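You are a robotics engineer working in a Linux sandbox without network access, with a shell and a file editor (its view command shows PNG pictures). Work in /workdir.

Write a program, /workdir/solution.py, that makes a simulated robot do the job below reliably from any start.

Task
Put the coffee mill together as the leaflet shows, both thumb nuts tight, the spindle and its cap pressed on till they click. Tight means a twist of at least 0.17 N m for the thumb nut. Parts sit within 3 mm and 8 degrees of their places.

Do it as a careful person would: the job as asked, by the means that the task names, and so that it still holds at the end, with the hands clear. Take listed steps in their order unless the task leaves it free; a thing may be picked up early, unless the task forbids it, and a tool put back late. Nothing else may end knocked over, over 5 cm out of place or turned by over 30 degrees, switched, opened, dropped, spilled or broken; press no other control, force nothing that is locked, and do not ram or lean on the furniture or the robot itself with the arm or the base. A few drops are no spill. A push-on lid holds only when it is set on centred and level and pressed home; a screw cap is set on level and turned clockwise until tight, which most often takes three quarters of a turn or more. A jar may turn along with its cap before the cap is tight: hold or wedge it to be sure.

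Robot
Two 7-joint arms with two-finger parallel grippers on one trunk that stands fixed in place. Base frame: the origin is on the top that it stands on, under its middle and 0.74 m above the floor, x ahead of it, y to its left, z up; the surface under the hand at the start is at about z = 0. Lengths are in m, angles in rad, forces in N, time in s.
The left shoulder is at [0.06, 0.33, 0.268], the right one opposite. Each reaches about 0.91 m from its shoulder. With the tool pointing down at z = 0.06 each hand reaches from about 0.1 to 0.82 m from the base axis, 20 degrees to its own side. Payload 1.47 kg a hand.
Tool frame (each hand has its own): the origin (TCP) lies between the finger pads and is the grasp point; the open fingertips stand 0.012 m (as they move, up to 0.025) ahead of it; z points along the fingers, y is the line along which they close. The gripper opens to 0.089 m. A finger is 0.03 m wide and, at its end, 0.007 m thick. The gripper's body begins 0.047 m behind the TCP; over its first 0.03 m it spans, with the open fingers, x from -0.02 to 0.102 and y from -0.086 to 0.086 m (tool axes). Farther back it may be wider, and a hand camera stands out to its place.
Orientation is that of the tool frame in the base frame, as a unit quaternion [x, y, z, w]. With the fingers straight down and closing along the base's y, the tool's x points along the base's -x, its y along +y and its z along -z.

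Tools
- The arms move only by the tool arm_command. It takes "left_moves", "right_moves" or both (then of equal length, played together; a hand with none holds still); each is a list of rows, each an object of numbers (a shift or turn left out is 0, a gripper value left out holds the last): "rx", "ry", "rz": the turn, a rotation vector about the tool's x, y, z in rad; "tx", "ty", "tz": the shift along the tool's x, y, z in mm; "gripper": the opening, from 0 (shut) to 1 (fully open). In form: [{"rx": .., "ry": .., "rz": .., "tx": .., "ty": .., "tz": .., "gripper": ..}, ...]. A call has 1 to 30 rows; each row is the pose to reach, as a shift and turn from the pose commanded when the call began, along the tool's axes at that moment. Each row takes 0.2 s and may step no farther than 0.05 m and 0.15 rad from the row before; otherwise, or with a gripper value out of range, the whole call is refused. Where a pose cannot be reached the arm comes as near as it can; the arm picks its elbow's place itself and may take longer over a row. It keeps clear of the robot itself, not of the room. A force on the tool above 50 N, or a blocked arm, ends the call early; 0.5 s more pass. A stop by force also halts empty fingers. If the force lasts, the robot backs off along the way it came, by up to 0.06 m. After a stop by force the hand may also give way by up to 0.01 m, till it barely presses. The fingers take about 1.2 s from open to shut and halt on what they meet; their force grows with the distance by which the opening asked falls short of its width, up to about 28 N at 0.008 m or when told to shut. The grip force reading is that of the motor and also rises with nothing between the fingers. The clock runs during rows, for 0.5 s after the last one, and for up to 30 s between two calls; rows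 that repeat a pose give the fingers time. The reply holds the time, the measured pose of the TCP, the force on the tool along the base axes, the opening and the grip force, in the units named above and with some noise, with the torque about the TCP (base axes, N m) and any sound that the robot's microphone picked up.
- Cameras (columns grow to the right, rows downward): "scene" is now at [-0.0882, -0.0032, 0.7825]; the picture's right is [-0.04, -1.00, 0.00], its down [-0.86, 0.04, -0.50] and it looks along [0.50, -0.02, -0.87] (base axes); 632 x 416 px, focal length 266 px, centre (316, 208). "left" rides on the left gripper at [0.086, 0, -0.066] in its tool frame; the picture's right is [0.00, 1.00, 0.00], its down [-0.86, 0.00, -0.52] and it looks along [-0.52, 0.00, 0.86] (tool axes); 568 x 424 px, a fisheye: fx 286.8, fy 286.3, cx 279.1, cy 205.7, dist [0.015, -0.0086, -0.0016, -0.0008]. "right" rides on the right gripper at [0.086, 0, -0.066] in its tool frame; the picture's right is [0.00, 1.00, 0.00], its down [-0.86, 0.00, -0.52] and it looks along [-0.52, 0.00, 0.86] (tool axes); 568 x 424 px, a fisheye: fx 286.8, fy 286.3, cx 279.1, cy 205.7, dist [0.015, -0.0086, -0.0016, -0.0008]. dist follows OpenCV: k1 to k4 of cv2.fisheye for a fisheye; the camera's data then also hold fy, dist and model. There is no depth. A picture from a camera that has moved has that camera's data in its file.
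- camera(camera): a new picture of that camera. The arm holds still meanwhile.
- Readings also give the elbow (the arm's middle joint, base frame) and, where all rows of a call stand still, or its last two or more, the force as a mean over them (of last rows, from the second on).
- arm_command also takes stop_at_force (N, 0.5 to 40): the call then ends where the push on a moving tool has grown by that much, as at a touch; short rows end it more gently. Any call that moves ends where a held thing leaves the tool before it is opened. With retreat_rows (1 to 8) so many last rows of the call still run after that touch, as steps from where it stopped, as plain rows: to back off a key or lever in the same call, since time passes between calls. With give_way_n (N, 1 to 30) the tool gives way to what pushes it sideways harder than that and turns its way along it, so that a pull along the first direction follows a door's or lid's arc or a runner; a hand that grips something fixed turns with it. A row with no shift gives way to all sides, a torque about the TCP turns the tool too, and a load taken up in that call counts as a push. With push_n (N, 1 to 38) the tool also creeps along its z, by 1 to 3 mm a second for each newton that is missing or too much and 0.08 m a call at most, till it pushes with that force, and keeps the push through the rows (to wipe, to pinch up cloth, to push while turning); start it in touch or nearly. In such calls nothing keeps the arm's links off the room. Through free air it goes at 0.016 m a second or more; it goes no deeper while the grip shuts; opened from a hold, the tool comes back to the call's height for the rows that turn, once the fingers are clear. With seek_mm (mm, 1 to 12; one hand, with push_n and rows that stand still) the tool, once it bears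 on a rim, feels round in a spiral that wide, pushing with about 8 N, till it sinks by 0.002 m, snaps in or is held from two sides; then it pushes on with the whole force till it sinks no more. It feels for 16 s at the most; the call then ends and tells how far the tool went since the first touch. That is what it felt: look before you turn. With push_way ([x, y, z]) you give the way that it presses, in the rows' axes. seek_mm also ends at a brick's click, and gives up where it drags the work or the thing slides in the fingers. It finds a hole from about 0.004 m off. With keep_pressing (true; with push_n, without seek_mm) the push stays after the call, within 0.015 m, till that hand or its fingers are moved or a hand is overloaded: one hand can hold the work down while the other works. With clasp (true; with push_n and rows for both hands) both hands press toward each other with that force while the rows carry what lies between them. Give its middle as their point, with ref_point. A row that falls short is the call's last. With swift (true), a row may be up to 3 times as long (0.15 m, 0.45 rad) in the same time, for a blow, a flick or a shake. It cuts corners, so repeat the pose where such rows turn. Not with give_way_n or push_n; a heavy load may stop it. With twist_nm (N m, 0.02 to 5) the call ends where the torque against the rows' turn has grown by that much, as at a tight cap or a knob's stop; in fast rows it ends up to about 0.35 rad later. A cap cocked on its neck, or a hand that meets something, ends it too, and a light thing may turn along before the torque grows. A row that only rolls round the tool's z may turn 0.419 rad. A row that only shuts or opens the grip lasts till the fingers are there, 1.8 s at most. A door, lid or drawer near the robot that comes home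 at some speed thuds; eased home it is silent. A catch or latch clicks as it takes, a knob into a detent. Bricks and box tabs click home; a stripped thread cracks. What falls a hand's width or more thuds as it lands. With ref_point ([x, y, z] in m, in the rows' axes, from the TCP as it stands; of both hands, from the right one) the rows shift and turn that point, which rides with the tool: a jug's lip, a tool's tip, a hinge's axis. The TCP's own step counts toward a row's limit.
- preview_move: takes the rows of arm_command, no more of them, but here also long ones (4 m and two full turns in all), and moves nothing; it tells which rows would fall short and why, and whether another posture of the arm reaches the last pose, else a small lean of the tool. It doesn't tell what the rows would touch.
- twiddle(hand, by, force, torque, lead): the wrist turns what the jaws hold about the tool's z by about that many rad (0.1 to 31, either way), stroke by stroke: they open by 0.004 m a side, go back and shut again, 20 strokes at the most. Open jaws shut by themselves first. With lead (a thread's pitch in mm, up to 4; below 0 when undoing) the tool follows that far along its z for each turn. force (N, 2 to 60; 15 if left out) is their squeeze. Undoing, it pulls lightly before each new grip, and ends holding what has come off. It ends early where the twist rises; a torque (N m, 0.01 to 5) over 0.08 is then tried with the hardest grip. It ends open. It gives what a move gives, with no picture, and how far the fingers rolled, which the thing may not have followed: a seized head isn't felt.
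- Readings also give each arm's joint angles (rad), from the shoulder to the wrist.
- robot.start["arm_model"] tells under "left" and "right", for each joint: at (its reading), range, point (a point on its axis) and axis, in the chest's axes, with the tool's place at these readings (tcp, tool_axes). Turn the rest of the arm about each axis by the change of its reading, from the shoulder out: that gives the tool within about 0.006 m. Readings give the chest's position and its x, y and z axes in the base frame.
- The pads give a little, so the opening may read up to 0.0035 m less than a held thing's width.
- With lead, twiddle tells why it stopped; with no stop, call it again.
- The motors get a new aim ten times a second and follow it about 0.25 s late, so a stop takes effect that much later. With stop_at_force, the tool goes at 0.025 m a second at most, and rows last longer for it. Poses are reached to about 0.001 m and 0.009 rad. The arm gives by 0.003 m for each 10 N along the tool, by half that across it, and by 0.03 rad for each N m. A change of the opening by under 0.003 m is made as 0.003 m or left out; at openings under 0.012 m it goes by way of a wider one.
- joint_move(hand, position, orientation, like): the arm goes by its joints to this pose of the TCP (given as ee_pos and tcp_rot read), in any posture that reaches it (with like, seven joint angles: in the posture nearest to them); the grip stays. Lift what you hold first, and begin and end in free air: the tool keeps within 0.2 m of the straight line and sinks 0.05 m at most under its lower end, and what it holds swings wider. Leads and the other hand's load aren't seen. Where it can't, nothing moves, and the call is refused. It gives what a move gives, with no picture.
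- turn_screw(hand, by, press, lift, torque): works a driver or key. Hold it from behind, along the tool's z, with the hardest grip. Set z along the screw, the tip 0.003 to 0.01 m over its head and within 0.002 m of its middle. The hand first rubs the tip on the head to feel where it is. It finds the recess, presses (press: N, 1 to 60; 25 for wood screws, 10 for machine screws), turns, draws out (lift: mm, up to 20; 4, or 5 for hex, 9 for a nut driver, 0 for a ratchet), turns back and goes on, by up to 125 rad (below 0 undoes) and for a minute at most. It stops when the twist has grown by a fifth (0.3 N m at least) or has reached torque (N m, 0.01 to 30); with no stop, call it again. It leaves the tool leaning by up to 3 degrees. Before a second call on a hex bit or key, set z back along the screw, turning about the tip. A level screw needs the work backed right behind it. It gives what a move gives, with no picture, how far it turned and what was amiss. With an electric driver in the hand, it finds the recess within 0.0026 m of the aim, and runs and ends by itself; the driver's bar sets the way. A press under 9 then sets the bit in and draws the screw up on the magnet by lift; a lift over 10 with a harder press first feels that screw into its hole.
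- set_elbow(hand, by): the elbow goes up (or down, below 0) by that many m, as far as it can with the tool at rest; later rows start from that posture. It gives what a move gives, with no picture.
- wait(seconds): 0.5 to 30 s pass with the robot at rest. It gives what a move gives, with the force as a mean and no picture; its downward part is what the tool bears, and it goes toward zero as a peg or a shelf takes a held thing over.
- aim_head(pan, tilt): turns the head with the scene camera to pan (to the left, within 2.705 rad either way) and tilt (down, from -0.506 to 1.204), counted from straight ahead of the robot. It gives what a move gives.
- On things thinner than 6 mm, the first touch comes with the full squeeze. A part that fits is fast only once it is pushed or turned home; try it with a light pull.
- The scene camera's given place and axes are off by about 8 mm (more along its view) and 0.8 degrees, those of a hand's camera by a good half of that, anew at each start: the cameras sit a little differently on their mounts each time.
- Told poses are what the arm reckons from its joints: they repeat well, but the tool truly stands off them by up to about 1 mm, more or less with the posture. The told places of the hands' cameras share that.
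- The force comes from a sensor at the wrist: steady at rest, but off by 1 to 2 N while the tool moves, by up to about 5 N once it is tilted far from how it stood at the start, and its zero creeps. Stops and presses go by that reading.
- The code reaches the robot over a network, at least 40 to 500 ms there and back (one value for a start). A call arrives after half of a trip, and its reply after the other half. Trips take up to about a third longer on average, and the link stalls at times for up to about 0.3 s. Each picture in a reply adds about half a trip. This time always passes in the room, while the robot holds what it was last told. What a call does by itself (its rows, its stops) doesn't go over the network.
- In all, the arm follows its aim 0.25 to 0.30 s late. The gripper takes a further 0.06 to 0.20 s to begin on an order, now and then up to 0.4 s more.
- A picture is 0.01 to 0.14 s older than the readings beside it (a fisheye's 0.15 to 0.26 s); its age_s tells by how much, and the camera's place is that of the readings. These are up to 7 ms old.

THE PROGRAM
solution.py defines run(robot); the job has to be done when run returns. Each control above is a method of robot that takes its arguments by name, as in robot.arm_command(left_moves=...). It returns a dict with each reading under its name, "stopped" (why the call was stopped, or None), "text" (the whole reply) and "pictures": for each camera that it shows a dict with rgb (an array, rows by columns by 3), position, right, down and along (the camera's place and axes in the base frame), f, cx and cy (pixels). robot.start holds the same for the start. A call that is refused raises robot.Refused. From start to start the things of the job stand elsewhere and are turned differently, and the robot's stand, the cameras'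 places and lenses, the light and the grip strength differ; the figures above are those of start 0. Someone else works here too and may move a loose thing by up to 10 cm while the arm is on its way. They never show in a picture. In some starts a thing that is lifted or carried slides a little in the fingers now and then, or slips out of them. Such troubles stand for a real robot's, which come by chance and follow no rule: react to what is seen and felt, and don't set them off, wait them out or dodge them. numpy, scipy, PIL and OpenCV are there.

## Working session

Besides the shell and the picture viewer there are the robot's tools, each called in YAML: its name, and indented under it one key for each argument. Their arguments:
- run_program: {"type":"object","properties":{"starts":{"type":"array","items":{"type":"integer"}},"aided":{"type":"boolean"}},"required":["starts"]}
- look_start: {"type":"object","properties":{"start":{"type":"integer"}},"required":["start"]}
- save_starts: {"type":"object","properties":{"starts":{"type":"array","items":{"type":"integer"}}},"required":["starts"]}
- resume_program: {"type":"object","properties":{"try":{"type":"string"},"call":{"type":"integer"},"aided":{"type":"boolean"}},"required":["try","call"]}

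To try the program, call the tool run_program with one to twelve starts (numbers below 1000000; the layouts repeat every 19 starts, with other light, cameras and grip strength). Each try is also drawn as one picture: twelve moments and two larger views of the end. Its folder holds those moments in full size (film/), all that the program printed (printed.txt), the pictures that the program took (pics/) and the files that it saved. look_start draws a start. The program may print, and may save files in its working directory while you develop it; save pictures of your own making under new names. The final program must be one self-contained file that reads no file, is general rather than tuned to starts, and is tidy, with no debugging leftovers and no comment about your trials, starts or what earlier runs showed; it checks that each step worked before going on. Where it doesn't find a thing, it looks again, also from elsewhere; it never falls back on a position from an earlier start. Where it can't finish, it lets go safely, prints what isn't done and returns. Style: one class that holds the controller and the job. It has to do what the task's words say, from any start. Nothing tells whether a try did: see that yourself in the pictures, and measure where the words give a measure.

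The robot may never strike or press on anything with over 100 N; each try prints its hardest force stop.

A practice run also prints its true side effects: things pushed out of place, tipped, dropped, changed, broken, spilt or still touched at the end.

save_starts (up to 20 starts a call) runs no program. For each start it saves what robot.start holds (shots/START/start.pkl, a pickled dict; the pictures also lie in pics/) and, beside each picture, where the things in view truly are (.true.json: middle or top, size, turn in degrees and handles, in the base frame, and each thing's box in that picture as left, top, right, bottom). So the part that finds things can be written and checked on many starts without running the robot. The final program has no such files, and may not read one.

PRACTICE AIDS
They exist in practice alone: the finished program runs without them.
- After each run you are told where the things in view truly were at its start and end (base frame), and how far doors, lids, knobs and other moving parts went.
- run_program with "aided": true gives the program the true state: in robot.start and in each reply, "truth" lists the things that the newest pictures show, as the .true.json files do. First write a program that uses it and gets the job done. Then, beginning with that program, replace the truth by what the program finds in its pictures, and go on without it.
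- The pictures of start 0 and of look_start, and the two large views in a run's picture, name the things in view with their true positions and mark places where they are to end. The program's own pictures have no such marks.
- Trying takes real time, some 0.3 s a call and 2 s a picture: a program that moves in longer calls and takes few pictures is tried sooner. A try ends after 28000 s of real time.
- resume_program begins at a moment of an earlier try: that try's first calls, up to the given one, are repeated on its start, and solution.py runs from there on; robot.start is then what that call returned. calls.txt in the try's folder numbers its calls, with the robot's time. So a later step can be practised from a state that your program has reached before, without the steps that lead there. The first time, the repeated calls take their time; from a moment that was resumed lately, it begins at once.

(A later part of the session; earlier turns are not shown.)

```bash
cd /workdir && cat src/h_find.py src/i_parts.py src/j_search.py
```

```text
    # ------------------------------------------------------------ the room and the case

    def overview(self):
        """A picture of the whole table from the head, with both hands out of the way."""
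        for hand in HANDS:
            self.park(hand, 300)
        self.call("aim_head", pan=0.0, tilt=1.08)
        self.call("wait", seconds=0.5)
        view = make_view(self.call("camera", camera="scene")["pictures"]["scene"], "scene")
        view.camera = view.told
        return view

    def find_room(self, view):
        """Finds the table and the leaflet roughly, in the head's picture."""
        found = []
        for kind, ahead, turns_by in (("table", 300, (-2, 0, 2)), ("leaflet", 480, range(-9, 10, 3))):
            poses = [pose((ahead, 0, 0), turn(EZ * a * DEG)) for a in turns_by]
            rough = best_match([view], SHAPES[kind], poses, grid((160, 260), 7), 1.5)
            found.append(fit([view], SHAPES[kind], rough.pose, sliding(10, 0.05), (4, 2)).pose)
        self.place_room(*found)

    def refine_room(self, views):
        found = []
        for kind, T in (("table", self.table), ("leaflet", self.leaflet)):
            seen = sorted(views, key=lambda v: -len(traces(v, SHAPES[kind], T).points) / length(
                apply(T, SHAPES[kind].hull) - v.camera[:3, 3]).min())[:8]
            poses = [T @ spin(EZ * a * DEG) for a in (-1.5, 0, 1.5)]
            rough = best_match(seen, SHAPES[kind], poses, grid(36, 3), 1.5)
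            found.append(fit(seen, SHAPES[kind], rough.pose, sliding(4, 0.02), (4, 2)).pose)
            print("  room", kind, step_between(T, found[-1])[[0, 1, 5]] * [1, 1, 57], found[-1][:2, 3], round(rough.score, 2))
        self.place_room(*found)

    def place_room(self, table, leaflet):
        """Sets up the walls, which stand along the table's far and left edges, and the leaflet."""
        self.table, self.leaflet = table, leaflet
        self.room = FLOOR + [moved(slab, pose(table[:3, 3])) for slab in SURROUNDINGS]
        sheet = block((-3, 60), (-214, 214), (-30, 306), "paper")
        prop = block((60, 195), (-214, 214), (0, 110), "paper")
        self.fixtures[:1] = [moved(body([*placed([sheet], spin(EY * 29.3 * DEG)), prop], 12), leaflet)]

    def spot_case(self, view):
        """The case's rough pose, from the green patch whose edges suit it best."""
        shifts = grid((330, 480), 5) + [350, 0, 0]
        colour = np.log(sample(view.rgb, project(view, (shifts + 45 * EZ).reshape(193, -1, 3))) + 14)
        green = (colour[..., 1] - np.maximum(colour[..., 0], colour[..., 2] - 0.03) > 0.02).astype(np.float32)
        green = cv2.blur(green, (23, 23)).ravel()
        green[apply(inverse(self.leaflet), shifts)[:, 0] > -40] *= 0.5
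        at = shifts[np.argmax(green)]
        poses = [pose(at, turn(EZ * a * DEG)) for a in range(0, 180, 5)]
        return best_match([view], SHAPES["case"], poses, grid(30, 3), 0).pose

    def case_in(self, view, near, reach):
        """The case's pose in one hand's view, near a pose or its quarter turn."""
        poses = [near @ spin(EZ * (a + b) * DEG) for a in (0, 90) for b in range(-9, 10, 3)]
        rough = best_match([view], SHAPES["case"], poses, grid(reach, 3), 1.5).pose
        return fit([view], SHAPES["case"], rough, [6, 6, 6, 0.02, 0.02, 0.05], (4, 3, 2))

    def calibrate(self, hand, views):
        """Finds how the hand's camera truly sits, from views of the case from several sides."""
        corners = SHAPES["case"].points[::25]
        seen = [(view, self.case_in(view, self.case, 24)) for view in views]
        marks = []
        for view, found in seen:
            T = found.pose if found.pose[:3, 0] @ self.case[:3, 0] > 0 else found.pose @ spin(EZ * np.pi)
            marks.append(project(view, apply(T, corners)))

        def unpack(x):
            return nudged(self.case, np.r_[x[:2], 0, 0, 0, x[2]]), nudged(np.eye(4), x[3:])

        def misses(x):
            T, error = unpack(x)
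            pixels = [project(recamera(view, error), apply(T, corners)) for view in views]
            return np.r_[np.ravel(np.array(pixels) - marks) / 3, x[3:] / LENS_SLACK]

        T, error = unpack(optimize.least_squares(misses, np.zeros(9), loss="soft_l1").x)
        found = fit([recamera(view, error) for view in views], SHAPES["case"], T, sliding(3, 0.02), (3, 2, 2),
                    lens=LENS_SLACK)
        self.mount[hand] = self.mount[hand] @ error @ found.error @ ROUNDING
        self.case = found.pose
        for view in views:
            view.camera = view.tool @ self.mount[hand]
        return found.support

    def study_case(self, hand):
        """Looks at the case from five sides and sets the hand's camera right by it."""
        middle = self.case[:3, 3] + 60 * EZ
        views = self.look_at(hand, middle, 260, heading_of(middle - shoulder(hand)), 20 * DEG)
        if not views:
            raise Trouble("no place to look at the case from")
        self.case = upright(self.case_in(views[0], self.case, 30).pose)
        for side, slant, distance, aside in ((90, 55, 220, 0), (10, 25, 190, 60), (-90, 55, 220, 0),
                                             (190, 35, 280, -110)):
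            side = heading_of(self.case[:3, 0]) + side * DEG
            target = middle + aside * level_way(side + np.pi / 2) - 0.4 * abs(aside) * level_way(side)
            views += self.look_at(hand, target, distance, side, slant * DEG)
        if self.calibrate(hand, views) < 0.25:
            raise Trouble("the case was not seen well")
        return views

    def find_opening(self, views):
        """Turns the case's frame so that its -y is the side where the wall is darker in the middle."""
        def wall(xs):
            return np.array(list(itertools.product(xs, [-52], (16, 22, 28, 34))))

        patches = wall((-20, -10, 0, 10, 20)), wall((-45, -37, 37, 45))
        shades = []
        for T in (self.case, self.case @ spin(EZ * np.pi)):
            total, weight = -0.2, 1.0
            for view in views:
                middle, flanks = (apply(T, p) for p in patches)
                eye, points = view.camera[:3, 3], np.r_[middle, flanks]
                seen = in_picture(view, project(view, points)) & ~hidden(self.screens(view), points, eye)
                if seen.mean() > 0.7 and length(eye - T[:3, 3]) < 450:
                    tone = tints(sample(view.rgb, project(view, points)[None]))[0, :, 0]
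                    inner = np.arange(len(points)) < len(middle)
                    share = 6 * (unit(eye - middle.mean(0)) @ -T[:3, 1]) ** 2
                    total += share * (np.median(tone[seen & inner]) - np.median(tone[seen & ~inner]))
                    weight += share
            edges = sum(agreement(v, SHAPES["case"], T, np.zeros((1, 3)))[0] for v in views)
            print("  opening", round(total / weight, 2), round(weight, 1), round(edges, 2))
            shades.append(total / weight - 2 * edges)
        if shades[1] < shades[0]:
            self.case = self.case @ spin(EZ * np.pi)
    # ------------------------------------------------------------ finding boards and parts

    def learn_wood(self, views):
        """Takes each camera's picture of the table's wood as the measure for its colours."""
        spots = apply(self.table, grid((300, 450), 25))
        for hand in HANDS:
            pixels = [(view, project(view, spots)) for view in views if view.hand == hand]
            seen = np.concatenate([tints(sample(v.rgb, p[None]))[0, in_picture(v, p, 40)] for v, p in pixels])
            self.wood[hand] = np.median(seen[(seen[:, 1] > 0.03) & (seen[:, 2] < -0.06)], 0)
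        for view in views:
            view.wood = self.wood[view.hand]

    def screens(self, view):
        """The solids that may hide a loose part from a view."""
        return view.blinds + [s for o in (*FRAME, *self.fixtures[:1], *self.mill()) for s in o.solids]

    def table_cells(self):
        return apply(self.table, grid((388, 592), 4) + 14 * EZ).reshape(-1, 195, 3)

    def table_map(self, views, stuff):
        """For each cell of the table, the odds that this stuff lies there."""
        cells = self.table_cells()
        total, weights = 0, 0.01
        for view in views:
            if "cells" not in view.fields:
                eye, pixels, coarse = view.camera[:3, 3], project(view, cells), cells[::3, ::3]
                free = ~hidden(self.screens(view), coarse.reshape(-1, 3), eye).reshape(coarse.shape[:2])
                free = cv2.erode(cv2.resize(free.astype(np.float32), cells.shape[1::-1]), None) > 0.99
                sharpness = (300 * eye[2] / length(cells - eye) ** 2) ** 4
                view.fields["cells"] = pixels, np.minimum(sharpness, 3) * free * in_picture(view, pixels, 8)
            pixels, weight = view.fields["cells"]
            total, weights = total + weight * sample(likeness(view, stuff), pixels), weights + weight
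        return total / weights

    def views_of(self, point, views, count):
        """The views that show a point best, from different sides."""
        views = [v for v in views if in_picture(v, project(v, point), 25)]
        around = point + [[0, 0, 0], [9, 9, 0], [-9, 9, 0], [0, -12, 0]]
        views = [v for v in views if not hidden(self.screens(v), around, v.camera[:3, 3]).any()]
        chosen = []
        while views and len(chosen) < count:
            def cost(view):
                way = view.camera[:3, 3] - point
                alike = sum(max(0, 0.5 - angle_between(way, v.camera[:3, 3] - point)) for v in chosen)
                return length(way) * (1 + alike + max(0, angle_between(way, EZ) - 0.7))
            costs = [cost(view) for view in views]
            if chosen and min(costs) > 620:
                break
            chosen.append(views.pop(int(np.argmin(costs))))
        return chosen

    def find_boards(self, views):
        """Finds the two blue boards, and the parts that are still on their stands."""
        cells = self.table_cells()
        labels, count = ndimage.label(ndimage.binary_opening(self.table_map(views, "blue") > 0.5, iterations=2))
        sizes = ndimage.sum_labels(labels > 0, labels, range(1, count + 1))
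        patches = [cells[labels == k + 1, :2] for k in np.argsort(sizes)[::-1][:2] if sizes[k] > 1200]
        if len(patches) == 1 and len(patches[0]) > 4500:
            halves = patches[0][:, 1] > np.median(patches[0][:, 1])
            patches = [patches[0][halves], patches[0][~halves]]
        for patch in patches:
            (x, y), _, angle = cv2.minAreaRect(patch.astype(np.float32))
            seen = self.views_of(np.array([x, y, 8]), views, 4)
            poses = [pose((x, y, 0), turn(EZ * (angle + a + b) * DEG)) for a in (0, 90) for b in (-4, -2, 0, 2, 4)]
            T = best_match(seen, SHAPES["board"], poses, grid(15, 3), 1.5).pose
            T = fit(seen, SHAPES["board"], T, sliding(4, 0.03), (4, 2)).pose
            options = []
            for kind, half in itertools.product(STANDS, (0, np.pi)):
                board = T @ spin(EZ * half)
                parts = [self.settle(k, board @ pose(at), views, on_stand=True) for k, at in STANDS[kind].items()]
                score = sum(agreement(v, SHAPES[kind], board, np.zeros((1, 3)))[0] for v in seen) / len(seen)
                options.append((score + 0.3 * max(p.score for p in parts), kind, board, parts))
            _, kind, board, parts = max(options, key=lambda option: option[0])
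            self.boards.append(board)
            self.fixtures.append(moved(part_body(kind), board))
            self.stands += [(k, board @ pose(at)) for k, at in STANDS[kind].items()]
            self.loose += [part for part in parts if part.score > 0.5]

    def on_stands(self, kinds, views):
        """Parts of these kinds as they would be if they were on their stands."""
        return [self.settle(kind, T, views, on_stand=True) for kind, T in self.stands if kind in kinds]

    def rested(self, kind, T):
        """A pose that is all but resting on flat ground, made to rest on it."""
        thing, axis = SHAPES[kind], T[:3, 2]
        if np.ptp(self.ground(apply(T, thing.hull))):
            return T
        if abs(axis[2]) < 0.08 and kind != "grip":
            T = pose(apply(T, thing.middle), swing(axis, axis * [1, 1, 0]) @ T[:3, :3]) @ pose(-thing.middle)
        hull = apply(T, thing.hull)
        gap = hull[:, 2].min() - self.ground(hull[0])
        return shifted(T, -gap * EZ) if abs(gap) < 4.5 else T

    def settle(self, kind, T, views, on_stand=False):
        """A part as the views show it near a pose; one that is all but level is taken as level."""
        thing = SHAPES[kind]
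        views = self.views_of(apply(T, thing.middle), views, 4)
        if not views:
            return Record(kind=kind, pose=T, score=0.0, views=[], level=False, sure=False)
        about = 1e-4 if thing.round else 0.15
        level, doubt = on_stand, 0.2 * (len(views) == 1) - 0.15 * on_stand
        if not on_stand:
            T = fit(views, thing, T, [4, 4, 3, 0.25, 0.25, about], (4, 3, 2)).pose
            hull, tilt = apply(T, thing.hull), angle_between(T[:3, 2], EZ)
            under = self.ground(hull)
            level = tilt < (0.05 if np.ptp(under) else 0.3) and abs(hull[:, 2].min() - under.max()) < 4.5
            if level:
                T = pose(apply(T, thing.middle), upright(T)[:3, :3]) @ pose(-thing.middle)
                T[2, 3] = under.max()
            else:
                steady = np.ptp(under) > 0 or tilt > 2.9 or abs(tilt - np.pi / 2) < 0.35
                doubt += (0.04 if steady else 0.15) + 0.05 * max(0, abs((hull[:, 2] - under).min()) - 1.2)
                if thing.round:
                    T = pose(T[:3, 3], turn(EZ * heading_of(T[:3, 2])) @ turn(EY * tilt))
        if level:
            T = fit(views, thing, T, sliding(2.5, about / 3), (3, 2)).pose
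        score = float(rating(views, kind, T)[0] - doubt)
        score -= 0.2 * sum(k == kind and length(at - apply(T, thing.middle)) < 25 for k, at in self.doubts)
        return Record(kind=kind, pose=T if level else self.rested(kind, T), score=score, views=views, level=level,
                      sure=on_stand or (level and score > 0.72 and len(views) > 1))

    def match(self, kind, at, views, tilts):
        """The part of this kind, resting on the ground near a point, that suits the views best."""
        thing = SHAPES[kind]
        seen = self.views_of(at, views, 2 + thing.round)
        if not seen:
            return self.settle(kind, pose(at), [])
        found, size = [], length(thing.hull - thing.middle).max()
        for axes in attitudes(kind, tilts):
            T = pose(at, axes) @ pose(-thing.middle)
            shifts, hull = grid(6 + 0.6 * size, 1.8 + size / 40), apply(T, thing.hull[::len(thing.hull) // 40 + 1])
            rests = (self.ground(hull + shifts[:, None]) - hull[:, 2]).max(1)
            shifts[:, 2] = rests if thing.round else (rests + self.ground(at + shifts) - hull[:, 2].min()) / 2
            scores = rating(seen, kind, T, shifts, 0.6 + size / 70)
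            found.append((scores.max(), shifted(T, shifts[np.argmax(scores)])))
        chosen = []
        for _, T in sorted(found, key=lambda item: -item[0]):
            if len(chosen) < 3 and all(length(step_between(T, other)[3:]) > 0.3 for other in chosen):
                chosen.append(T)
        return max((self.settle(kind, T, views) for T in chosen), key=lambda part: part.score)

    def candidates(self, kind, views, count):
        """Points where the table shows a patch of a part's stuff and size that nothing known explains."""
        thing, cells = SHAPES[kind], self.table_cells()
        stuff = thing.solids[0].stuff
        odds = self.table_map(views, stuff)
        if kind == "ring":
            odds = np.maximum(odds, self.table_map(views, "dark"))
        x, y, _ = np.moveaxis(apply(inverse(self.leaflet), cells), -1, 0)
        odds[(np.abs(y) < 222) & (np.abs(x - 20) < 30)] = 0
        for known in self.loose:
            hull = apply(known.pose, SHAPES[known.kind].hull)
            if known.kind != "spindle" or not known.level:
                marks = apply(inverse(self.table), hull)[:, :2] / 4 + np.array(odds.shape[::-1]) // 2
                cv2.fillConvexPoly(odds, cv2.convexHull(marks.round().astype(np.int32)), 0)
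        size = max(thing.solids[0].half[1], 7) / 4
        odds[:5] = odds[-5:] = odds[:, -5:] = 0
        response = cv2.GaussianBlur(odds, (0, 0), 0.6 * size) - cv2.GaussianBlur(odds, (0, 0), 1.8 * size)
        if thing.round and kind != "spindle":
            xx, xy, yy = (ndimage.gaussian_filter(odds, 0.8 * size, order) for order in ((0, 2), (1, 1), (2, 0)))
            response -= 0.5 * size ** 2 * np.hypot(xx - yy, 2 * xy)
        for _ in range(count):
            best = np.unravel_index(np.argmax(response), response.shape)
            if response[best] > 0.04:
                yield cells[best]
            response[length(cells - cells[best]) < 6 * size + 12] = 0

    def missing(self):
        kinds = [step.kind for name, step in STEPS.items() if name not in self.built]
        for part in (*self.loose, *filter(None, self.held.values())):
            if part.kind in kinds:
                kinds.remove(part.kind)
        return kinds

    def admit(self, parts, least):
        """Takes the best of the parts found as known, if they are missed and stand in no other's place."""
        for part in sorted(parts, key=lambda p: -p.score):
            inside = apply(part.pose, np.concatenate(list(innards(part.kind).values())))
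            taken = any(length(middle_of(p) - middle_of(part)) < 16
                        or np.mean(depth_in_any(placed(SHAPES[p.kind].solids, p.pose), inside) > 0) > 0.2
                        for p in self.loose)
            if part.score > least and part.kind in self.missing() and not taken:
                self.loose.append(part)

    def find_parts(self, views):
        """Looks for the missing parts in the views: first standing as they should, then any way round."""
        found = []
        for kind in sorted(set(self.missing()), key=lambda k: SHAPES[k].round):
            found += [self.match(kind, at, views, (0,)) for at in self.candidates(kind, views, 3 + (kind == "nut"))]
        self.admit(found, 0.78)
        found += self.on_stands(self.missing(), views)
        for kind in sorted(set(self.missing())):
            for at in self.candidates(kind, views, 4):
                found += [self.match(kind, at, views, tilts) for tilts in ((0,), odd_tilts(kind))]
        self.admit(found, 0.5)
        print("  known", [(p.kind, round(p.score, 2), round(angle_between(p.pose[:3, 2], EZ) / DEG)) for p in self.loose if not p.sure], "missing", self.missing())
    # ------------------------------------------------------------ searching

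    def scan(self, hand, places):
        """Views from above of places on the hand's side of the table."""
        return [view for x, y, heading, slant in places for view in self.look_at(
            hand, (x, y * SIDE[hand], 0), 320, heading * DEG * SIDE[hand], slant * DEG)]

    def survey(self):
        """Finds the room, the case, the boards and the parts."""
        self.case, self.fixtures, self.boards, self.stands, self.loose = None, [], [], [], []
        for hand in HANDS:
            self.draw_in(hand)
        view = self.overview()
        self.find_room(view)
        self.case = self.spot_case(view)
        views = []
        for hand in HANDS:
            views += self.study_case(hand) + self.scan(hand, MAIN_PLACES)
        self.refine_room(views)
        self.find_opening(views)
        self.learn_wood(views)
        self.find_boards(views)
        self.find_parts(views)
        self.unseen = []

    def look_round(self, point, distance, slant, count, subject=()):
        """Views of a point from different sides, by the hand that is nearer to it."""
        views = []
        for hand in sorted(HANDS, key=lambda h: length(shoulder(h) - point) + 400 * bool(self.held[h])):
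            while len(views) < count:
                heading = heading_of(point - shoulder(hand)) + (-0.9, 0.9, 2.5)[len(views) % 3]
                more = self.look_at(hand, point, distance, heading, slant * DEG, views, subject)
                if not more:
                    break
                views += more
        return views

    def lose(self, part):
        self.loose = [p for p in self.loose if p is not part]
        self.last_seen[part.kind] = middle_of(part)

    def doubt(self, part):
        """Makes it less likely that what was taken for a part is taken for it again."""
        self.doubts.append((part.kind, middle_of(part)))
        part.sure = False

    def fetch(self, name):
        """The loose part for a step; one that is missing is sought where it last was, then everywhere."""
        kind, views = STEPS[name].kind, []
        for places in (None, MAIN_PLACES, FAR_PLACES):
            if any(p.kind == kind for p in self.loose):
                break
            if places:
                views += [view for hand in HANDS for view in self.scan(hand, places)]
            elif kind in self.last_seen:
                views += self.look_round(self.last_seen[kind] * [1, 1, 0], 300, 22, 2)
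            if views:
                known = len(self.loose)
                self.find_parts(views)
                for part in self.loose[known:]:
                    part.sure = False
        parts = [p for p in self.loose if p.kind == kind]
        if not parts:
            self.doubts.clear()
            raise Trouble("the " + kind + " was not found")
        return min(parts, key=lambda p: (not p.level, length(middle_of(p) - self.case[:3, 3])))

    def inspect(self, part):
        """Looks at a part from near by, to learn for sure what it is and how it lies."""
        at = middle_of(part)
        views = self.look_round(at, 150 + 1.5 * length(SHAPES[part.kind].hull).max(), 35, 3, [part])
        self.lose(part)
        found = [self.settle(part.kind, part.pose, views), *self.on_stands([part.kind], views)]
        for kind in set(self.missing()) | {part.kind}:
            if kind == part.kind or SHAPES[kind].solids[0].stuff == SHAPES[part.kind].solids[0].stuff and SHAPES[kind].round:
                found += [self.match(kind, at, views, tilts) for tilts in ((0,), odd_tilts(kind))]
        print("  inspected", [(p.kind, round(p.score, 2), round(angle_between(p.pose[:3, 2], EZ) / DEG)) for p in found])
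        best = max(found, key=lambda p: p.score + 0.1 * (p.kind == part.kind))
        best.sure = True
        self.admit([best], 0.45)
        if best.score <= 0.45:
            self.doubt(part)
```

```bash
cd /workdir && cat src/k_handle.py
```

```text
    # ------------------------------------------------------------ planning a grip

    def site(self, hand, kind, T, way_in, spare, turns=None, without=()):
        """A place where a hand is to close on a part or let it go.

        way_in lists the shifts through which the hand comes, spare the openings beyond the waist
        that it may have, and turns the changes of the part's pose that do as well.
        """
        return Record(hand=hand, pose=T, way_in=way_in, spare=spare, turns=turns or turnings(kind), reach={},
                      obstacles=self.obstacles(hand, without))

    def upright_site(self, hand, kind, T, rise, spare=(9, 5), **options):
        way_in = [h * EZ for h in np.linspace(rise, 0, int(rise / 14) + 2)]
        return self.site(hand, kind, T, way_in, spare, **options)

    def place_site(self, hand, name, without=()):
        step = STEPS[name]
        if name != "drawer":
            return self.upright_site(hand, step.kind, self.seat(name), step.way + HOVER, without=without)
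        way_in = [self.case[:3, :3] @ (0, HALF_OUT - out, up)
                  for out, up in ((ALL_OUT, 60), (ALL_OUT, 30), (ALL_OUT, 0), (68, 0), (HALF_OUT, 0))]
        return self.site(hand, name, self.drawer_at(HALF_OUT), way_in, (9,), without=without)

    def rest_site(self, hand, part, spot, tilt):
        """A site just over a spot, for the part at this tilt and turned any way."""
        thing, poses = SHAPES[part.kind], []
        for side in {tilt, -tilt}:
            T = spin(EY * side * DEG) @ pose(-thing.middle)
            T[2, 3] += 3 - apply(T, thing.hull)[:, 2].min()
            poses += [pose(spot, turn(EZ * a * DEG)) @ T for a in range(0, 360, 15)]
        return self.upright_site(hand, part.kind, poses[0], 45, (12, 7), without=[part],
                                 turns=[inverse(poses[0]) @ T for T in poses])

    def seat(self, name):
        """The pose in which a part is to sit."""
        return self.case @ (self.built["crank"].pose @ GRIP_SEAT if name == "grip" else STEPS[name].pose)

    def drawer_at(self, out, up=0.0, aside=0.0):
        return self.case @ shifted(STEPS["drawer"].pose, (aside, -out, up))

    def stance(self, site, grip):
        """The best way to stand at a site with this grip, or None."""
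        def reached(T):
            poses = [shifted(T, by) for by in (site.way_in[0] + 70 * EZ, site.way_in[0], 0 * EZ)]
            return T[2, 2] < (0.1 if T[2, 3] > 70 else -0.5) and self.posture(site.hand, poses, site.obstacles)

        goals = [site.pose @ turned @ grip.pose for turned in site.turns]
        if (grip.side, grip.lean) not in site.reach:
            plans = map(reached, goals)
            site.reach[grip.side, grip.lean] = sorted((plan.cost, k) for k, plan in enumerate(plans) if plan)
        best = None
        for awkward, k in site.reach[grip.side, grip.lean]:
            if best and best.cost < awkward + 0.12:
                break
            poses = [shifted(goals[k], by) for by in site.way_in]
            for extra in site.spare:
                opening = round(grip.width + extra)
                load = hand_body(opening)
                if clearance(load, poses[-1:], site.obstacles, 1) < 0.4:
                    continue
                gap = clearance(load, poses, site.obstacles[1:], 8)
                cost = awkward + 0.8 / (max(gap, 0) + 0.6) + 0.04 * (site.spare[0] - extra)
                if (gap >= 0.4 and (best is None or cost < best.cost) and reached(goals[k])
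                        and any(way_out(load, poses[0], h, site.obstacles) is not None for h in (220, 300))):
                    best = Record(cost=cost, turn=site.turns[k], opening=opening, goal=goals[k], first=poses[0])
                if gap > 3:
                    break
        return best

    def plan(self, part, target, choices=None, without=()):
        """The hand and grip with which a part is best taken from where it lies to a site, or None."""
        best = None
        for rank, hand in enumerate(sorted(HANDS, key=lambda h: length(shoulder(h) - part.pose[:3, 3]))):
            source = self.upright_site(hand, part.kind, part.pose, 55, (14, 9, 6), without=without)
            site = target(hand)
            for grip in choices or grips(part.kind):
                cost = grip.cost + 0.4 * rank
                if best and best.cost < cost + 0.3:
                    break
                pick = self.stance(source, grip)
                place = pick and self.stance(site, grip)
                if place and (best is None or cost + pick.cost + place.cost < best.cost):
                    best = Record(cost=cost + pick.cost + place.cost, hand=hand, grip=grip, pick=pick,
                                  end=site.pose @ place.turn, spot=None)
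        return best

    def ground(self, points):
        """The height of the table or board under points."""
        over = [np.all(np.abs(apply(inverse(T), points)[..., :2]) < BOARD.half[:2], -1) for T in self.boards]
        return 2 * BOARD.half[2] * np.any([np.zeros(np.shape(points)[:-1], bool), *over], 0)

    def drawer_path(self):
        """The drawer at places along its way into the case."""
        return [self.drawer_at(out, 0.5) for out in np.linspace(ALL_OUT, 0, 6)]

    def free_spots(self, part):
        """Flat, free places within easy reach where a part could be set down, the best ones first."""
        things, thing = self.things(), SHAPES[part.kind]
        if "drawer" not in self.built:
            things += [moved(part_body("drawer"), T) for T in self.drawer_path()]
        spots = grid((160, 440), 20) + [340, 0, 0]
        gaps = spatial.cKDTree(np.concatenate([t.points[:, :2] for t in things])).query(spots[:, :2])[0]
        gaps -= length(thing.hull - thing.middle).max()
        reach = np.min([length(spots - shoulder(hand) * [1, 1, 0]) for hand in HANDS], 0)
        tall = [s for t in (*self.room, *self.fixtures[:1], *FRAME) for s in t.solids]
        cramped = np.maximum(0, 160 + depth_in_any(tall, spots + 200 * EZ))
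        cost = (length(spots - part.pose[:3, 3]) / 250 + np.abs(reach - 300) / 100 + 40 / np.clip(gaps, 1, 60)
                + np.maximum(0, 190 - length(spots - self.case[:3, 3])) / 50 + cramped / 30)
        cost[(gaps < 8) | (apply(inverse(self.leaflet), spots)[:, 0] > -50)] = np.inf
        spots[:, 2] = self.ground(spots)
        for _ in range(6):
            spot = spots[np.argmin(cost)]
            if np.isfinite(cost.min()):
                yield spot
            cost[length(spots - spot) < 90] = np.inf

    def drags(self, part):
        """Shifts by which a part could slide into the open, the best ones first; it is not to roll."""
        things, own = self.things([part]), part_body(part.kind)
        rims = np.concatenate([t.points for t in things])
        rims = spatial.cKDTree(rims[rims[:, 2] > apply(part.pose, own.points)[:, 2].min() + 3, :2])
        solids = [s for t in (*things, *self.room[1:]) for s in t.solids]
        raised, found = shifted(part.pose, 2 * EZ), []
        least = min(clearance(own, [raised], things, 1), 0) - 1
        for heading, distance in itertools.product(range(0, 360, 10), (25, 50, 75, 100)):
            way = level_way(heading * DEG)
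            if clearance(own, line(raised, shifted(raised, distance * way), 8), things, 1) > least:
                end = middle_of(part) + distance * way
                room = min(rims.query(end[:2])[0] / 35, 1) + min(-depth_in_any(solids, end + 65 * EZ) / 100, 1)
                rolling = abs(np.cross(part.pose[:3, 2], way)[2])
                found.append((distance / 400 + 0.5 * rolling - room, distance * way))
        return [shift for _, shift in sorted(found, key=lambda item: item[0])]

    def plan_aside(self, part, name=None, without=()):
        """A plan to set a part down on a free spot, as near to upright as can be.

        With the name of its step, the spot is one from which it is easily taken on to its seat.
        """
        up, plans = part.pose[2, 2], []
        for tilt in rest_tilts(part.kind, up < -0.5):
            for spot in self.free_spots(part) if up < 0.5 or not tilt else ():
                plan = self.plan(part, lambda hand: self.rest_site(hand, part, spot, tilt),
                                 grips(part.kind, up < -0.5), without)
                if plan:
                    there = Record(kind=part.kind, pose=shifted(plan.end, -3 * EZ))
                    onward = name and not tilt and self.plan(there, lambda hand: self.place_site(hand, name, [part]))
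                    plan.spot, plan.onward = spot, onward.cost if onward else 20
                    if not name or tilt or plan.onward < 2:
                        return plan
                    plans.append(plan)
            if plans:
                return min(plans, key=lambda plan: plan.cost + plan.onward)
        return None

    def moves(self, name, part):
        """What could be moved next, the best first: the part to its seat, or it or another out of the way."""
        def straight(*without):
            return self.plan(part, lambda hand: self.place_site(hand, name, [part, *without]), without=without)

        others = [p for p in self.loose if p is not part]
        near = [p for p in others if length(middle_of(p) - middle_of(part)) < 100]
        if name == "drawer":
            gaps = [clearance(part_body(name), self.drawer_path(), [moved(part_body(p.kind), p.pose)], 60)
                    for p in others]
            yield from ((p, self.plan_aside(p), None) for p, gap in zip(others, gaps) if gap < 5)
            near += [p for p, gap in zip(others, gaps) if gap < 60]
        direct = straight()
        aside = (not direct or direct.cost > 4.5) and self.plan_aside(part, name)
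        if direct and not (aside and aside.onward < direct.cost - 1.5):
            yield part, direct, name
        elif not direct:
            yield from ((p, self.plan_aside(p), None) for p in near if straight(p))
        yield part, aside, None
        if straight(*near) or self.plan_aside(part, without=near):
            yield from ((p, self.plan_aside(p), None) for p in sorted(near, key=lambda p: p.kind in self.set_aside))
```

```bash
cd /workdir && cat src/l_work.py
```

```text
    # ------------------------------------------------------------ taking and setting down

    def locate(self, part, view):
        """Brings a part's pose up to date from the view before the grip; tells whether it is still there."""
        thing, before = SHAPES[part.kind], part.pose
        about = 1e-4 if thing.round else 0.05
        if part.level:
            shifts = grid(1 if part.kind == "spindle" else 3, 1)
            scores = rating([view], part.kind, before, shifts, 1.0) - 0.01 * length(shifts)
            part.pose = fit([view], thing, shifted(before, shifts[np.argmax(scores)]), sliding(2, about), (3, 2)).pose
        else:
            part.pose = fit([view, *part.views], thing, before, [2, 2, 2, 0.1, 0.1, about], (3, 2)).pose
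        score = rating([view], part.kind, part.pose)[0]
        part.pose = part.pose if part.level else self.rested(part.kind, part.pose)
        off = step_between(before, part.pose)
        print("  located", part.kind, off[:3], round(score, 2), round(part.score, 2))
        return score > min(0.45, 0.45 * part.score) and length(off[:3]) < 3.5 and length(off[3:]) < 0.1

    def close_in(self, hand, goal):
        """Comes down to goal, slowly at the end; tells whether nothing was in the way."""
        if self.glide(hand, shifted(goal, 30 * EZ)):
            self.follow(hand, [shifted(goal, h * EZ) for h in (25, 20, 15, 11, 7, 3.5, 0)], stop_at_force=6)
        return self.is_at(hand, goal, 1.8)

    def take(self, part, plan, step):
        """Picks a part up, to fit it in a step or, with none, to set it aside."""
        hand, width = plan.hand, plan.grip.width
        self.set_fingers(hand, plan.pick.opening)
        self.travel(hand, plan.pick.first, [plan.pick.goal])
        part.sure = False
        if not self.locate(part, self.look(hand)):
            self.lose(part)
            raise Trouble("the " + part.kind + " is no longer where it was")
        goal = part.pose @ plan.pick.turn @ plan.grip.pose
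        if not self.close_in(hand, goal):
            raise Trouble("something is in the way of the " + part.kind)
        self.set_fingers(hand, 0)
        off = step_between(goal, self.tool(hand))
        print("  grasp off", off[:3], "opening", round(self.opening(hand), 1), width)
        if not width - 4 < self.opening(hand) < width + 2.5:
            self.set_fingers(hand, plan.pick.opening)
            self.doubt(part)
            raise Trouble("the fingers did not close on the " + part.kind)
        self.lose(part)
        held = self.held[hand] = Record(kind=part.kind, grip=plan.grip, step=step, spot=plan.spot, tries=0,
                                        exact=part.level, hold=inverse(plan.grip.pose @ pose(off[:3] * [1, 0, 1])))
        held.view = self.look(hand)
        if not self.lift(hand, 55, 14):
            raise Trouble("the " + part.kind + " caught on something")

    def refit_hold(self, hand, view):
        """Sees how the part truly sits between the fingers; tells whether it has slid or swung in them."""
        held = self.held[hand]
        thing, pivot, T = SHAPES[held.kind], held.grip.pivot, view.tool @ held.hold
        about = 0.04 if held.kind == "crank" else 1e-4
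        slack = [0.8, 0.5, 0.4, 1e-4, 0.008, about] if held.exact else [1.5, 0.5, 1, 1e-4, 0.03, about]
        near = fit([view], thing, T, slack, (4, 3, 2), pivot=pivot).pose
        shifts = (grid((1 if held.exact else 5, 7), 1)[:, [0, 2, 1]] - 5 * EZ) @ (T @ pivot)[:3, :3].T
        swings = [T @ pivot @ spin(a * DEG * EY) @ inverse(pivot) for a in (0, -4, 4, -8, 8, -13, 13, -18, 18)]
        rough = best_match([view], thing, swings, shifts, 1.0).pose
        far = fit([view], thing, rough, [1, 0.5, 2, 1e-4, 0.05, about], (3, 2, 2), pivot=pivot).pose
        holds = inverse(view.tool) @ np.array([near, far])
        now, at_first = (np.diff([rating([v], held.kind, v.tool @ H)[0] for H in holds])[0] for v in (view, held.view))
        print("  in hand", *[step_between(T, F)[[0, 1, 2, 4, 5]] * [1, 1, 1, 57, 57] for F in (near, far)], round(now, 2), round(at_first, 2))
        slid = at_first < 0.05 and now > (0.1 if held.tries > 1 else 0.15 + 0.5 * abs(step_between(T, far)[4]))
        held.hold = holds[int(slid)]
        if slid:
            held.exact, held.view = False, view
            held.grip = Record(**{**vars(held.grip), "pose": inverse(held.hold)})
        return slid

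    def lower(self, hand, goal, rims=(0,), up=EZ, force=3.0, beyond=3.0):
        """Goes down to goal and a little beyond, slowly near the rims, till it touches; gives the height left."""
        def height():
            return (self.tool(hand) - goal)[:3, 3] @ up

        heights = [height()]
        while heights[-1] > -beyond:
            heights.append(heights[-1] - (1.3 if any(-2.5 < heights[-1] - rim < 6 for rim in rims) else 3.5))
        self.follow(hand, [shifted(goal, h * up) for h in heights[1:]], stop_at_force=force)
        return height()

    def let_go(self, hand, opening, rise):
        self.held[hand] = None
        self.set_fingers(hand, opening)
        self.lift(hand, rise)

    def put_away(self, hand):
        """Sets whatever a hand holds down on a free spot, as near to upright as can be."""
        held = self.held[hand]
        part = Record(kind=held.kind, pose=self.tool(hand) @ held.hold, score=0.0, views=[], level=False, sure=False)
        tilts = *rest_tilts(held.kind, held.grip.from_below), 180 * held.grip.from_below
        spots = [spot for spot in (held.spot, *self.free_spots(part)) if spot is not None]
        for tilt, spot in itertools.product(tilts, spots):
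            site = self.rest_site(hand, part, spot, tilt)
            stance = self.stance(site, held.grip)
            if stance:
                self.travel(hand, stance.first, [stance.goal])
                self.lower(hand, site.pose @ stance.turn @ inverse(held.hold), (-3, 3), force=2.5, beyond=7)
                part.pose = self.tool(hand) @ held.hold
                self.loose.append(part)
                self.set_aside.add(part.kind)
                return self.let_go(hand, stance.opening, 50)
        raise Trouble("there is no free spot for the " + held.kind)

    def drag_out(self, part):
        """Draws a part that no grip gets at into the open, under the shut fingertips; tells whether it could."""
        things, hull = self.things([part]), apply(part.pose, SHAPES[part.kind].hull)
        top = hull[hull[:, 2] > hull[:, 2].max() - 1].mean(0)
        touches = []
        for heading, lean in itertools.product(range(0, 360, 30), (0, 20, -20, 35)):
            axes = tool_axes(heading * DEG, lean * DEG)
            points = hand_body(0).points @ axes.T
            touches.append(pose(top - points[points[:, 2] < points[:, 2].min() + 0.5].mean(0), axes))
        touches = [T for T in touches if clearance(hand_body(0), line(T, shifted(T, 45 * EZ)), things, 2) >= 2]
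        for shift in self.drags(part)[:8]:
            free = [T for T in touches if clearance(hand_body(0), line(T, shifted(T, shift)), things, 2) >= 2]
            with suppress(NoWay):
                hand, k = self.approach([[shifted(T, by) for by in (45 * EZ, 10 * EZ, shift)] for T in free], 0)
                part.sure = False
                if self.lower(hand, free[k], (0, 4), beyond=5) > -4.5:
                    self.lift(hand, -2, 1)
                    self.glide(hand, shifted(self.tool(hand), shift), 5, stop_at_force=12)
                    part.pose = shifted(part.pose, (self.tool(hand) - free[k])[:3, 3] * [1, 1, 0])
                print("  dragged", shift, self.tool(hand)[:3, 3] - free[k][:3, 3])
                self.lift(hand, 45)
                return True
        return False

    # ------------------------------------------------------------ fitting parts to the case

    def mill_solids(self, hand, view, without=()):
        """The parts on the case and in the hand, which may hide things from a view."""
        held = self.held[hand]
        solids = [s for o in self.mill(without)[1:] for s in o.solids]
        return solids + (placed(SHAPES[held.kind].solids, view.tool @ held.hold) if held else [])

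    def refit_case(self, hand, view):
        found = fit([view], SHAPES["case"], self.case, sliding(2, 0.01), (4, 2, 2), self.mill_solids(hand, view))
        print("  case", step_between(self.case, found.pose)[[0, 1, 5]] * [1, 1, 57], round(found.support, 2))
        if found.support < 0.28:
            self.case_in_doubt = True
            raise Trouble("the case is not where it was")
        self.case = found.pose

    def find_case_again(self):
        views = self.look_round(self.case[:3, 3] + 60 * EZ, 330, 22, 2)
        if not views:
            raise Trouble("no place to look at the case from")
        poses = [self.case @ spin(EZ * a * DEG) for a in range(-44, 45, 4)]
        rough = best_match(views, SHAPES["case"], poses, grid(110, 4), 1.5).pose
        self.case = fit(views, SHAPES["case"], rough, sliding(4, 0.05), (4, 3, 2)).pose
        self.case_in_doubt = False

    def fit_crank(self, views, droop, others):
        """Finds which way the crank points, as it turns freely on the spindle."""
        poses = [self.case @ hanging_crank(a * DEG, droop) for a in range(-40, 41, 2)]
        rough = best_match(views, SHAPES["crank"], poses, np.zeros((1, 3)), 1.0).pose
        return fit(views, SHAPES["crank"], rough, [0.3, 0.3, 0.5, 1e-4, 0.01, 0.04], (3, 2), others, HUB)

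    def feel_in(self, hand, name, goal, up, spread):
        """Lowers the held part to goal, and tells whether it is on.

        Where the part rubs it is pushed a little harder; where it lands on a rim it is tried again
        where the hole most likely is, which is near the landings that sank deepest.
        """
        across = unit(goal[:3, 1] - (goal[:3, 1] @ up) * up)
        axes = np.c_[np.cross(across, up), across, up]
        spots, rims, force = grid(4, 0.2), STEPS[name].rims, 2.5 if name == "grip" else 3.0

        def offset():
            return (self.tool(hand) - goal)[:3, 3] @ axes * [1, 1, 0]

        def around(middle):
            return (1 + length((spots - middle) / [0.9, 0.55, 1] / spread) ** 2 / 6) ** -4

        def caught(at):
            return 0.85 * np.exp(-(length(spots - at) / 0.65) ** 4)

        aim, left, deepest, pushes = np.zeros(3), 0, rims[0], 0
        odds = around(aim)
        for _ in range(16):
            left, at = self.lower(hand, shifted(goal, axes @ aim), [*rims, left], up, force), offset()
            print("  poke", aim[:2], at[:2], round(left, 1), self.force(hand) @ axes, self.snapped)
            if left < 4 or self.snapped and name in PRESSES or pushes > 2 and left < rims[-2] - 5:
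                return True
            if left < rims[0] and np.abs(rims[:-1] - left).min() > 3.3 and pushes < 3:
                self.glide(hand, shifted(self.tool(hand), -min(8, left - 1) * up), 1.3, stop_at_force=2.2 * force)
                aim, pushes = offset(), pushes + 1
                continue
            if left < deepest - 1:
                odds, deepest = around(at) * (odds if left > deepest - 6 else 1), left
            odds = odds * (1 - caught(at)) * (1 - 0.5 * caught(aim))
            aim = max(spots[odds > 0.05 * odds.max()], key=lambda spot: odds @ caught(spot))
            self.follow(hand, [shifted(goal, axes @ (at + (left + 2) * EZ)),
                               shifted(goal, axes @ (aim + (left + 4) * EZ))], stop_at_force=5)
        return False

    def press(self, hand, forces):
        """Pushes straight down, harder each time, till something clicks home."""
        for force in forces:
            if not self.snapped:
                self.lift(hand, -4 - 0.4 * force, 0.8, stop_at_force=force)
                print("  pressed", force, self.snapped, self.force(hand))

    def thread_on(self, hand, name, stance):
        """Brings the held part down onto its seat and lets it go there."""
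        held, way = self.held[hand], STEPS[name].way

        def goal(height=0.0):
            return self.seat(name) @ pose(height * EZ) @ stance.turn @ inverse(held.hold)

        self.travel(hand, goal(way + HOVER), [goal()])
        view = self.look(hand)
        self.refit_case(hand, view)
        if self.refit_hold(hand, view):
            return
        if name == "grip":
            crank = self.fit_crank([view], CAPPED_DROOP, self.mill_solids(hand, view, ["crank"]))
            print("  crank", step_between(self.case @ hanging_crank(0, CAPPED_DROOP), crank.pose) * [1, 1, 1, 57, 57, 57], round(crank.support, 2))
            self.built["crank"].pose = inverse(self.case) @ crank.pose
        self.snapped = False
        self.follow(hand, [goal(way + h) for h in (15, 11, 7)], stop_at_force=5)
        up = self.seat(name)[:3, 2]
        if not self.feel_in(hand, name, goal(), up, held.tries * (1 if held.exact else 1.5)):
            left = (self.tool(hand) - goal())[:3, 3] @ up
            self.glide(hand, shifted(self.tool(hand), (way + HOVER - left) * up), 10)
            raise Trouble("the " + held.kind + " would not go on")
        if name in PRESSES:
            self.press(hand, PRESSES[name])
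        clicked = self.snapped
        self.last_seen[held.kind] = self.seat(name)[:3, 3]
        self.let_go(hand, stance.opening, max(way + 10, SHAPES[held.kind].hull[:, 2].max() - held.grip.pivot[2, 3] + 25))
        if self.check_seat(name, [self.look(hand)]) and name in PRESSES:
            self.built[name].home = clicked

    def check_seat(self, name, views):
        """Takes a part as built in if the views show it on its seat, and tells whether they do."""
        kind, seat = STEPS[name].kind, self.seat(name)
        others = [s for o in self.mill() for s in o.solids]
        if name == "crank":
            found = self.fit_crank(views, BARE_DROOP, others)
            seat = found.pose
        else:
            about = 1e-4 if SHAPES[kind].round else 0.03
            found = fit(views, SHAPES[kind], seat, [0.7, 0.7, 1, 0.01, 0.01, about], (4, 3, 2), others)
        print("  seated", step_between(self.seat(name), found.pose)[[0, 1, 2, 4, 5]] * [1, 1, 1, 57, 57], round(found.support, 2), found.count)
        if found.support > 0.3:
            self.built[name] = Record(kind=kind, pose=inverse(self.case) @ seat, home=kind not in (*PRESSES, "nut"))
        return found.support > 0.3

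    def slide_drawer_in(self, hand, stance):
        """Sets the drawer's far edge on the case's ledge, slides it half in and lets it go."""
        held, edge = self.held[hand], pose(SHAPES["drawer"].hull[:, 0].max() * EX)

        def goal(out, up, aside=0.0):
            dip = np.interp(out, (ALL_OUT - 35, ALL_OUT - 18), (0, 1.5 * DEG))
            return self.drawer_at(out, up, aside) @ edge @ spin(dip * EY) @ inverse(edge) @ inverse(held.hold)

        self.travel(hand, goal(ALL_OUT, 45), [goal(HALF_OUT, 0)])
        view = self.look(hand)
        self.refit_case(hand, view)
        if self.refit_hold(hand, view):
            return
        self.follow(hand, [goal(ALL_OUT, up) for up in (38, 31, 24, 17, 12)], stop_at_force=5)
        floor = self.lower(hand, goal(ALL_OUT, 0), beyond=4)
        if floor > 9:
            self.barred.append((hand, goal(HALF_OUT, 0)))
            raise Trouble("the drawer does not come down to its ledge")
        floor = 0 if floor < -3.5 else floor
        for up, aside in ((0, 0), (-0.8, 0), (0.8, 0), (0, 1.5), (0, -1.5)):
            self.follow(hand, [goal(ALL_OUT + 2, floor + up + 2, aside), goal(ALL_OUT, floor + up, aside)])
            outs = [*np.arange(ALL_OUT - 2, ALL_OUT - 17, -2), *np.linspace(ALL_OUT - 20, HALF_OUT, 10)]
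            self.follow(hand, [goal(out, floor + up, aside) for out in outs], stop_at_force=5)
            short = (goal(HALF_OUT, 0) - self.tool(hand))[:3, 3] @ self.case[:3, 1]
            print("  in", round(floor, 1), up, aside, round(short, 1), self.force(hand) @ self.case[:3, :3])
            if short < 12:
                self.built["drawer"] = Record(kind="drawer", home=False,
                                              pose=inverse(self.case) @ self.drawer_at(HALF_OUT + short))
                return self.let_go(hand, stance.opening, 45)
            self.glide(hand, goal(ALL_OUT, floor + up, aside), 8)
        self.lift(hand, 45)
        raise Trouble("the drawer would not go in")

    def deliver(self, hand):
        """Fits the held part in; one that is in the way or will not go in this grip is set down."""
        held = self.held[hand]
        patience = 2 if abs(held.grip.lean) > 30 else 3
        stance = held.step and held.tries < patience and self.stance(self.place_site(hand, held.step), held.grip)
        held.tries += 1
        if not stance:
            self.put_away(hand)
        elif held.step == "drawer":
            self.slide_drawer_in(hand, stance)
        else:
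            self.thread_on(hand, held.step, stance)

    # ------------------------------------------------------------ pushing, pressing and screwing home

    def approach(self, ways, opening):
        """Takes a free hand to the start of the easiest of several ways; gives the hand and the way's number."""
        options = []
        for hand in HANDS:
            obstacles = self.obstacles(hand)
            for k, way in enumerate([] if self.held[hand] else ways):
                free = clearance(hand_body(opening), way[:2], obstacles, 3) >= 3
                plan = free and self.posture(hand, way, obstacles)
                if plan:
                    change = 0.3 * length(plan.joints - self.joints(hand)) + 0.5 * angle_between(way[0][:3, 2], -EZ)
                    options.append((plan.cost + change + (hand != self.busy), hand, k))
        if not options:
            raise NoWay("no hand gets there")
        _, hand, k = min(options)
        self.set_fingers(hand, opening)
        self.travel(hand, ways[k][0], ways[k][1:])
        return hand, k

    def push_drawer_home(self):
        """Pushes the drawer's knob with shut fingers till the drawer stops."""
        drawer, inward = self.built["drawer"], self.case[:3, 1]
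        out = STEPS["drawer"].pose[1, 3] - drawer.pose[1, 3] + 9

        def pusher(axes, out, up=0.0):
            points = hand_body(0).points @ axes.T
            height = 21 - points[:, 2].min()
            front = (points[points[:, 2] + height < 36] @ inward).max()
            knob = apply(self.drawer_at(out), SHAPES["drawer"].hull[:, 0].min() * EX)
            return pose(knob * [1, 1, 0] - front * inward + (height + up) * EZ, axes)

        choices = [tool_axes(heading_of(inward) + a * DEG, lean * DEG) for a, lean in (
            (0, 0), (180, 0), (90, 0), (-90, 0), (0, -20), (180, 20), (0, 14), (180, -14), (0, 30), (180, -30))]
        choices = [axes for axes in choices if clearance(hand_body(0), [pusher(axes, -2)], self.mill(["drawer"])) > 4]
        hand, k = self.approach([[pusher(axes, out, 45), pusher(axes, out), pusher(axes, 0)] for axes in choices], 0)
        axes = choices[k]
        if not self.close_in(hand, pusher(axes, out)):
            drawer.pose = shifted(drawer.pose, -10 * EY)
            raise Trouble("something is in the way of the drawer's knob")
        for force in (4, 9):
            if out > 2.5:
                outs = np.linspace(out - 3, -8, int(out / 3) + 3)
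                self.follow(hand, [pusher(axes, o) for o in outs], stop_at_force=force)
                out = (pusher(axes, 0) - self.tool(hand))[:3, 3] @ inward
                print("  pushed", round(out, 1), self.force(hand))
        drawer.pose = shifted(STEPS["drawer"].pose, -out * EY)
        self.follow(hand, [pusher(axes, out + 8, up) for up in (0, 25, 60)])
        if abs(out) > 3:
            raise Trouble("the drawer did not go home")
        drawer.pose = STEPS["drawer"].pose

    def over(self, name, height, opening):
        """Brings a free hand over a built part; gives it and its pose with the fingertips at a height on the part."""
        def goal(heading):
            at = apply(self.case @ self.built[name].pose, height * EZ)
            return pose(at + tip_reach(min(opening, 24)) * EZ, tool_axes(heading * DEG))

        hand, k = self.approach([[shifted(goal(a), h * EZ) for h in (45, 25, 0)] for a in range(0, 360, 15)], opening)
        self.refit_case(hand, self.look(hand))
        return hand, goal(15 * k)

    def press_from_above(self):
        """Presses the spindle's top, or the cap on it, with shut fingers till it clicks."""
        name = "cap" if "cap" in self.built else "spindle"
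        hand, goal = self.over(name, SHAPES[name].hull[:, 2].max(), 0)
        self.snapped = False
        self.glide(hand, shifted(goal, 20 * EZ), 12)
        left = self.lower(hand, goal, (0, 6))
        self.press(hand, (22, 32))
        print("  on top", round(left, 1), (self.tool(hand) - goal)[2, 3])
        home = self.snapped or abs((self.tool(hand) - goal)[2, 3]) < 2
        self.lift(hand, 30)
        if not home:
            raise Trouble("the " + name + " did not click")

    def screw(self, name, turns):
        """Turns a thumb nut down its post by so many turns or till it is tight; tells whether it is."""
        nut = self.built[name]
        hand, goal = self.over(name, 5, 38)
        if not self.close_in(hand, goal):
            raise Trouble("something is in the way of the thumb nut")
        self.set_fingers(hand, 0)
        if abs(self.opening(hand) - WAISTS["nut"][0]) > 3:
            del self.built[name]
            self.let_go(hand, 38, 45)
            raise Trouble("the thumb nut is not on its post")
        angle, twist = 2 * np.pi * turns, 0.0
        while angle > 0.2 and twist < 0.8 * TIGHT:
            reply = self.call("twiddle", hand=hand, by=float(min(angle, 31)), torque=TIGHT, lead=PITCH)
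            rolled, why = reply["fingers rolled"], str(reply["stopped"])
            angle -= max(rolled, 1.0)
            nut.pose[2, 3] = max(nut.pose[2, 3] - PITCH * rolled / (2 * np.pi), NUT_DOWN)
            twist = TIGHT if "torque asked" in why else max(map(float, re.findall(r"([\d.]+) N m", why)), default=0)
            print("  twiddled", name, rolled, reply["strokes"], reply["stopped"], round(nut.pose[2, 3], 2))
        tight = twist >= 0.8 * TIGHT
        if tight and nut.pose[2, 3] > NUT_DOWN + 2.5:
            self.call("twiddle", hand=hand, by=-2 * np.pi, lead=-PITCH)
            nut.pose[2, 3], tight = nut.pose[2, 3] + PITCH, False
        self.let_go(hand, 38, 45)
        return tight

    def drive_home(self, name):
        """Makes a part that is in its place fast. The nuts are drawn up in turn, so that the bridge stays level."""
        if name == "drawer":
            self.push_drawer_home()
        elif name in PRESSES:
            self.press_from_above()
        elif name == "first nut":
            self.screw(name, (self.built[name].pose[2, 3] - NUT_DOWN - 0.6) / PITCH)
        elif not all(self.screw(nut, 8) for nut in (name, "first nut", name)):
            raise Trouble("a thumb nut did not get tight")
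        self.built[name].home = True

    # ------------------------------------------------------------ the job

    def advance(self, name):
        """Does the next thing that a step needs while its part is loose: a search, a closer look or a grip."""
        kind, seat = STEPS[name].kind, self.seat(name)[:3, 3]
        if kind in self.missing() and length((self.last_seen.get(kind, seat + 99) - seat)[:2]) < 30:
            if self.check_seat(name, self.look_round(seat + 10 * EZ, 170, 45, 2)):
                return
        part = self.fetch(name)
        if not part.sure:
            return self.inspect(part)
        for mover, plan, step in self.moves(name, part):
            if not mover.sure:
                return self.inspect(mover)
            if plan:
                print(name, "|", mover.kind, step, plan.hand, plan.grip.lean, plan.grip.pivot[2, 3], round(plan.cost, 1))
                return self.take(mover, plan, step)
        self.barred.clear()
        if part.score < 0.6 or not self.drag_out(part):
            self.doubt(part)
            raise Trouble("no grip was found for the " + kind)

    def to_do(self):
        return [name for name in STEPS if name not in self.built or not self.built[name].home]

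    def work_on(self, name):
        holder = next((hand for hand in HANDS if self.held[hand]), None)
        if self.unseen:
            self.survey()
        elif self.case_in_doubt:
            self.find_case_again()
        elif holder:
            self.deliver(holder)
        elif name in self.built:
            self.drive_home(name)
        else:
            self.advance(name)

    def assemble(self):
        """Works through the leaflet's steps, getting over troubles on the way, and says what is left undone."""
        efforts, troubles = Counter(), Counter()
        while self.to_do():
            name = self.to_do()[0]
            efforts[name] += 1
            if efforts[name] > 30 or troubles[name] > 10:
                break
            if efforts[name] == 1:
                self.barred.clear()
            try:
                self.work_on(name)
            except Trouble as trouble:
                troubles[name] += 1
                print("TROUBLE", name + ":", trouble, self.now["time_s"])
                with suppress(Trouble):
                    self.rise(self.busy)
        for hand, _ in itertools.product(HANDS, range(2)):
            with suppress(Trouble):
                if self.held[hand]:
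                    self.put_away(hand)
                self.park(hand)
        print("Not done: " + ", ".join(self.to_do()) if self.to_do() else "The coffee mill is put together.")
```

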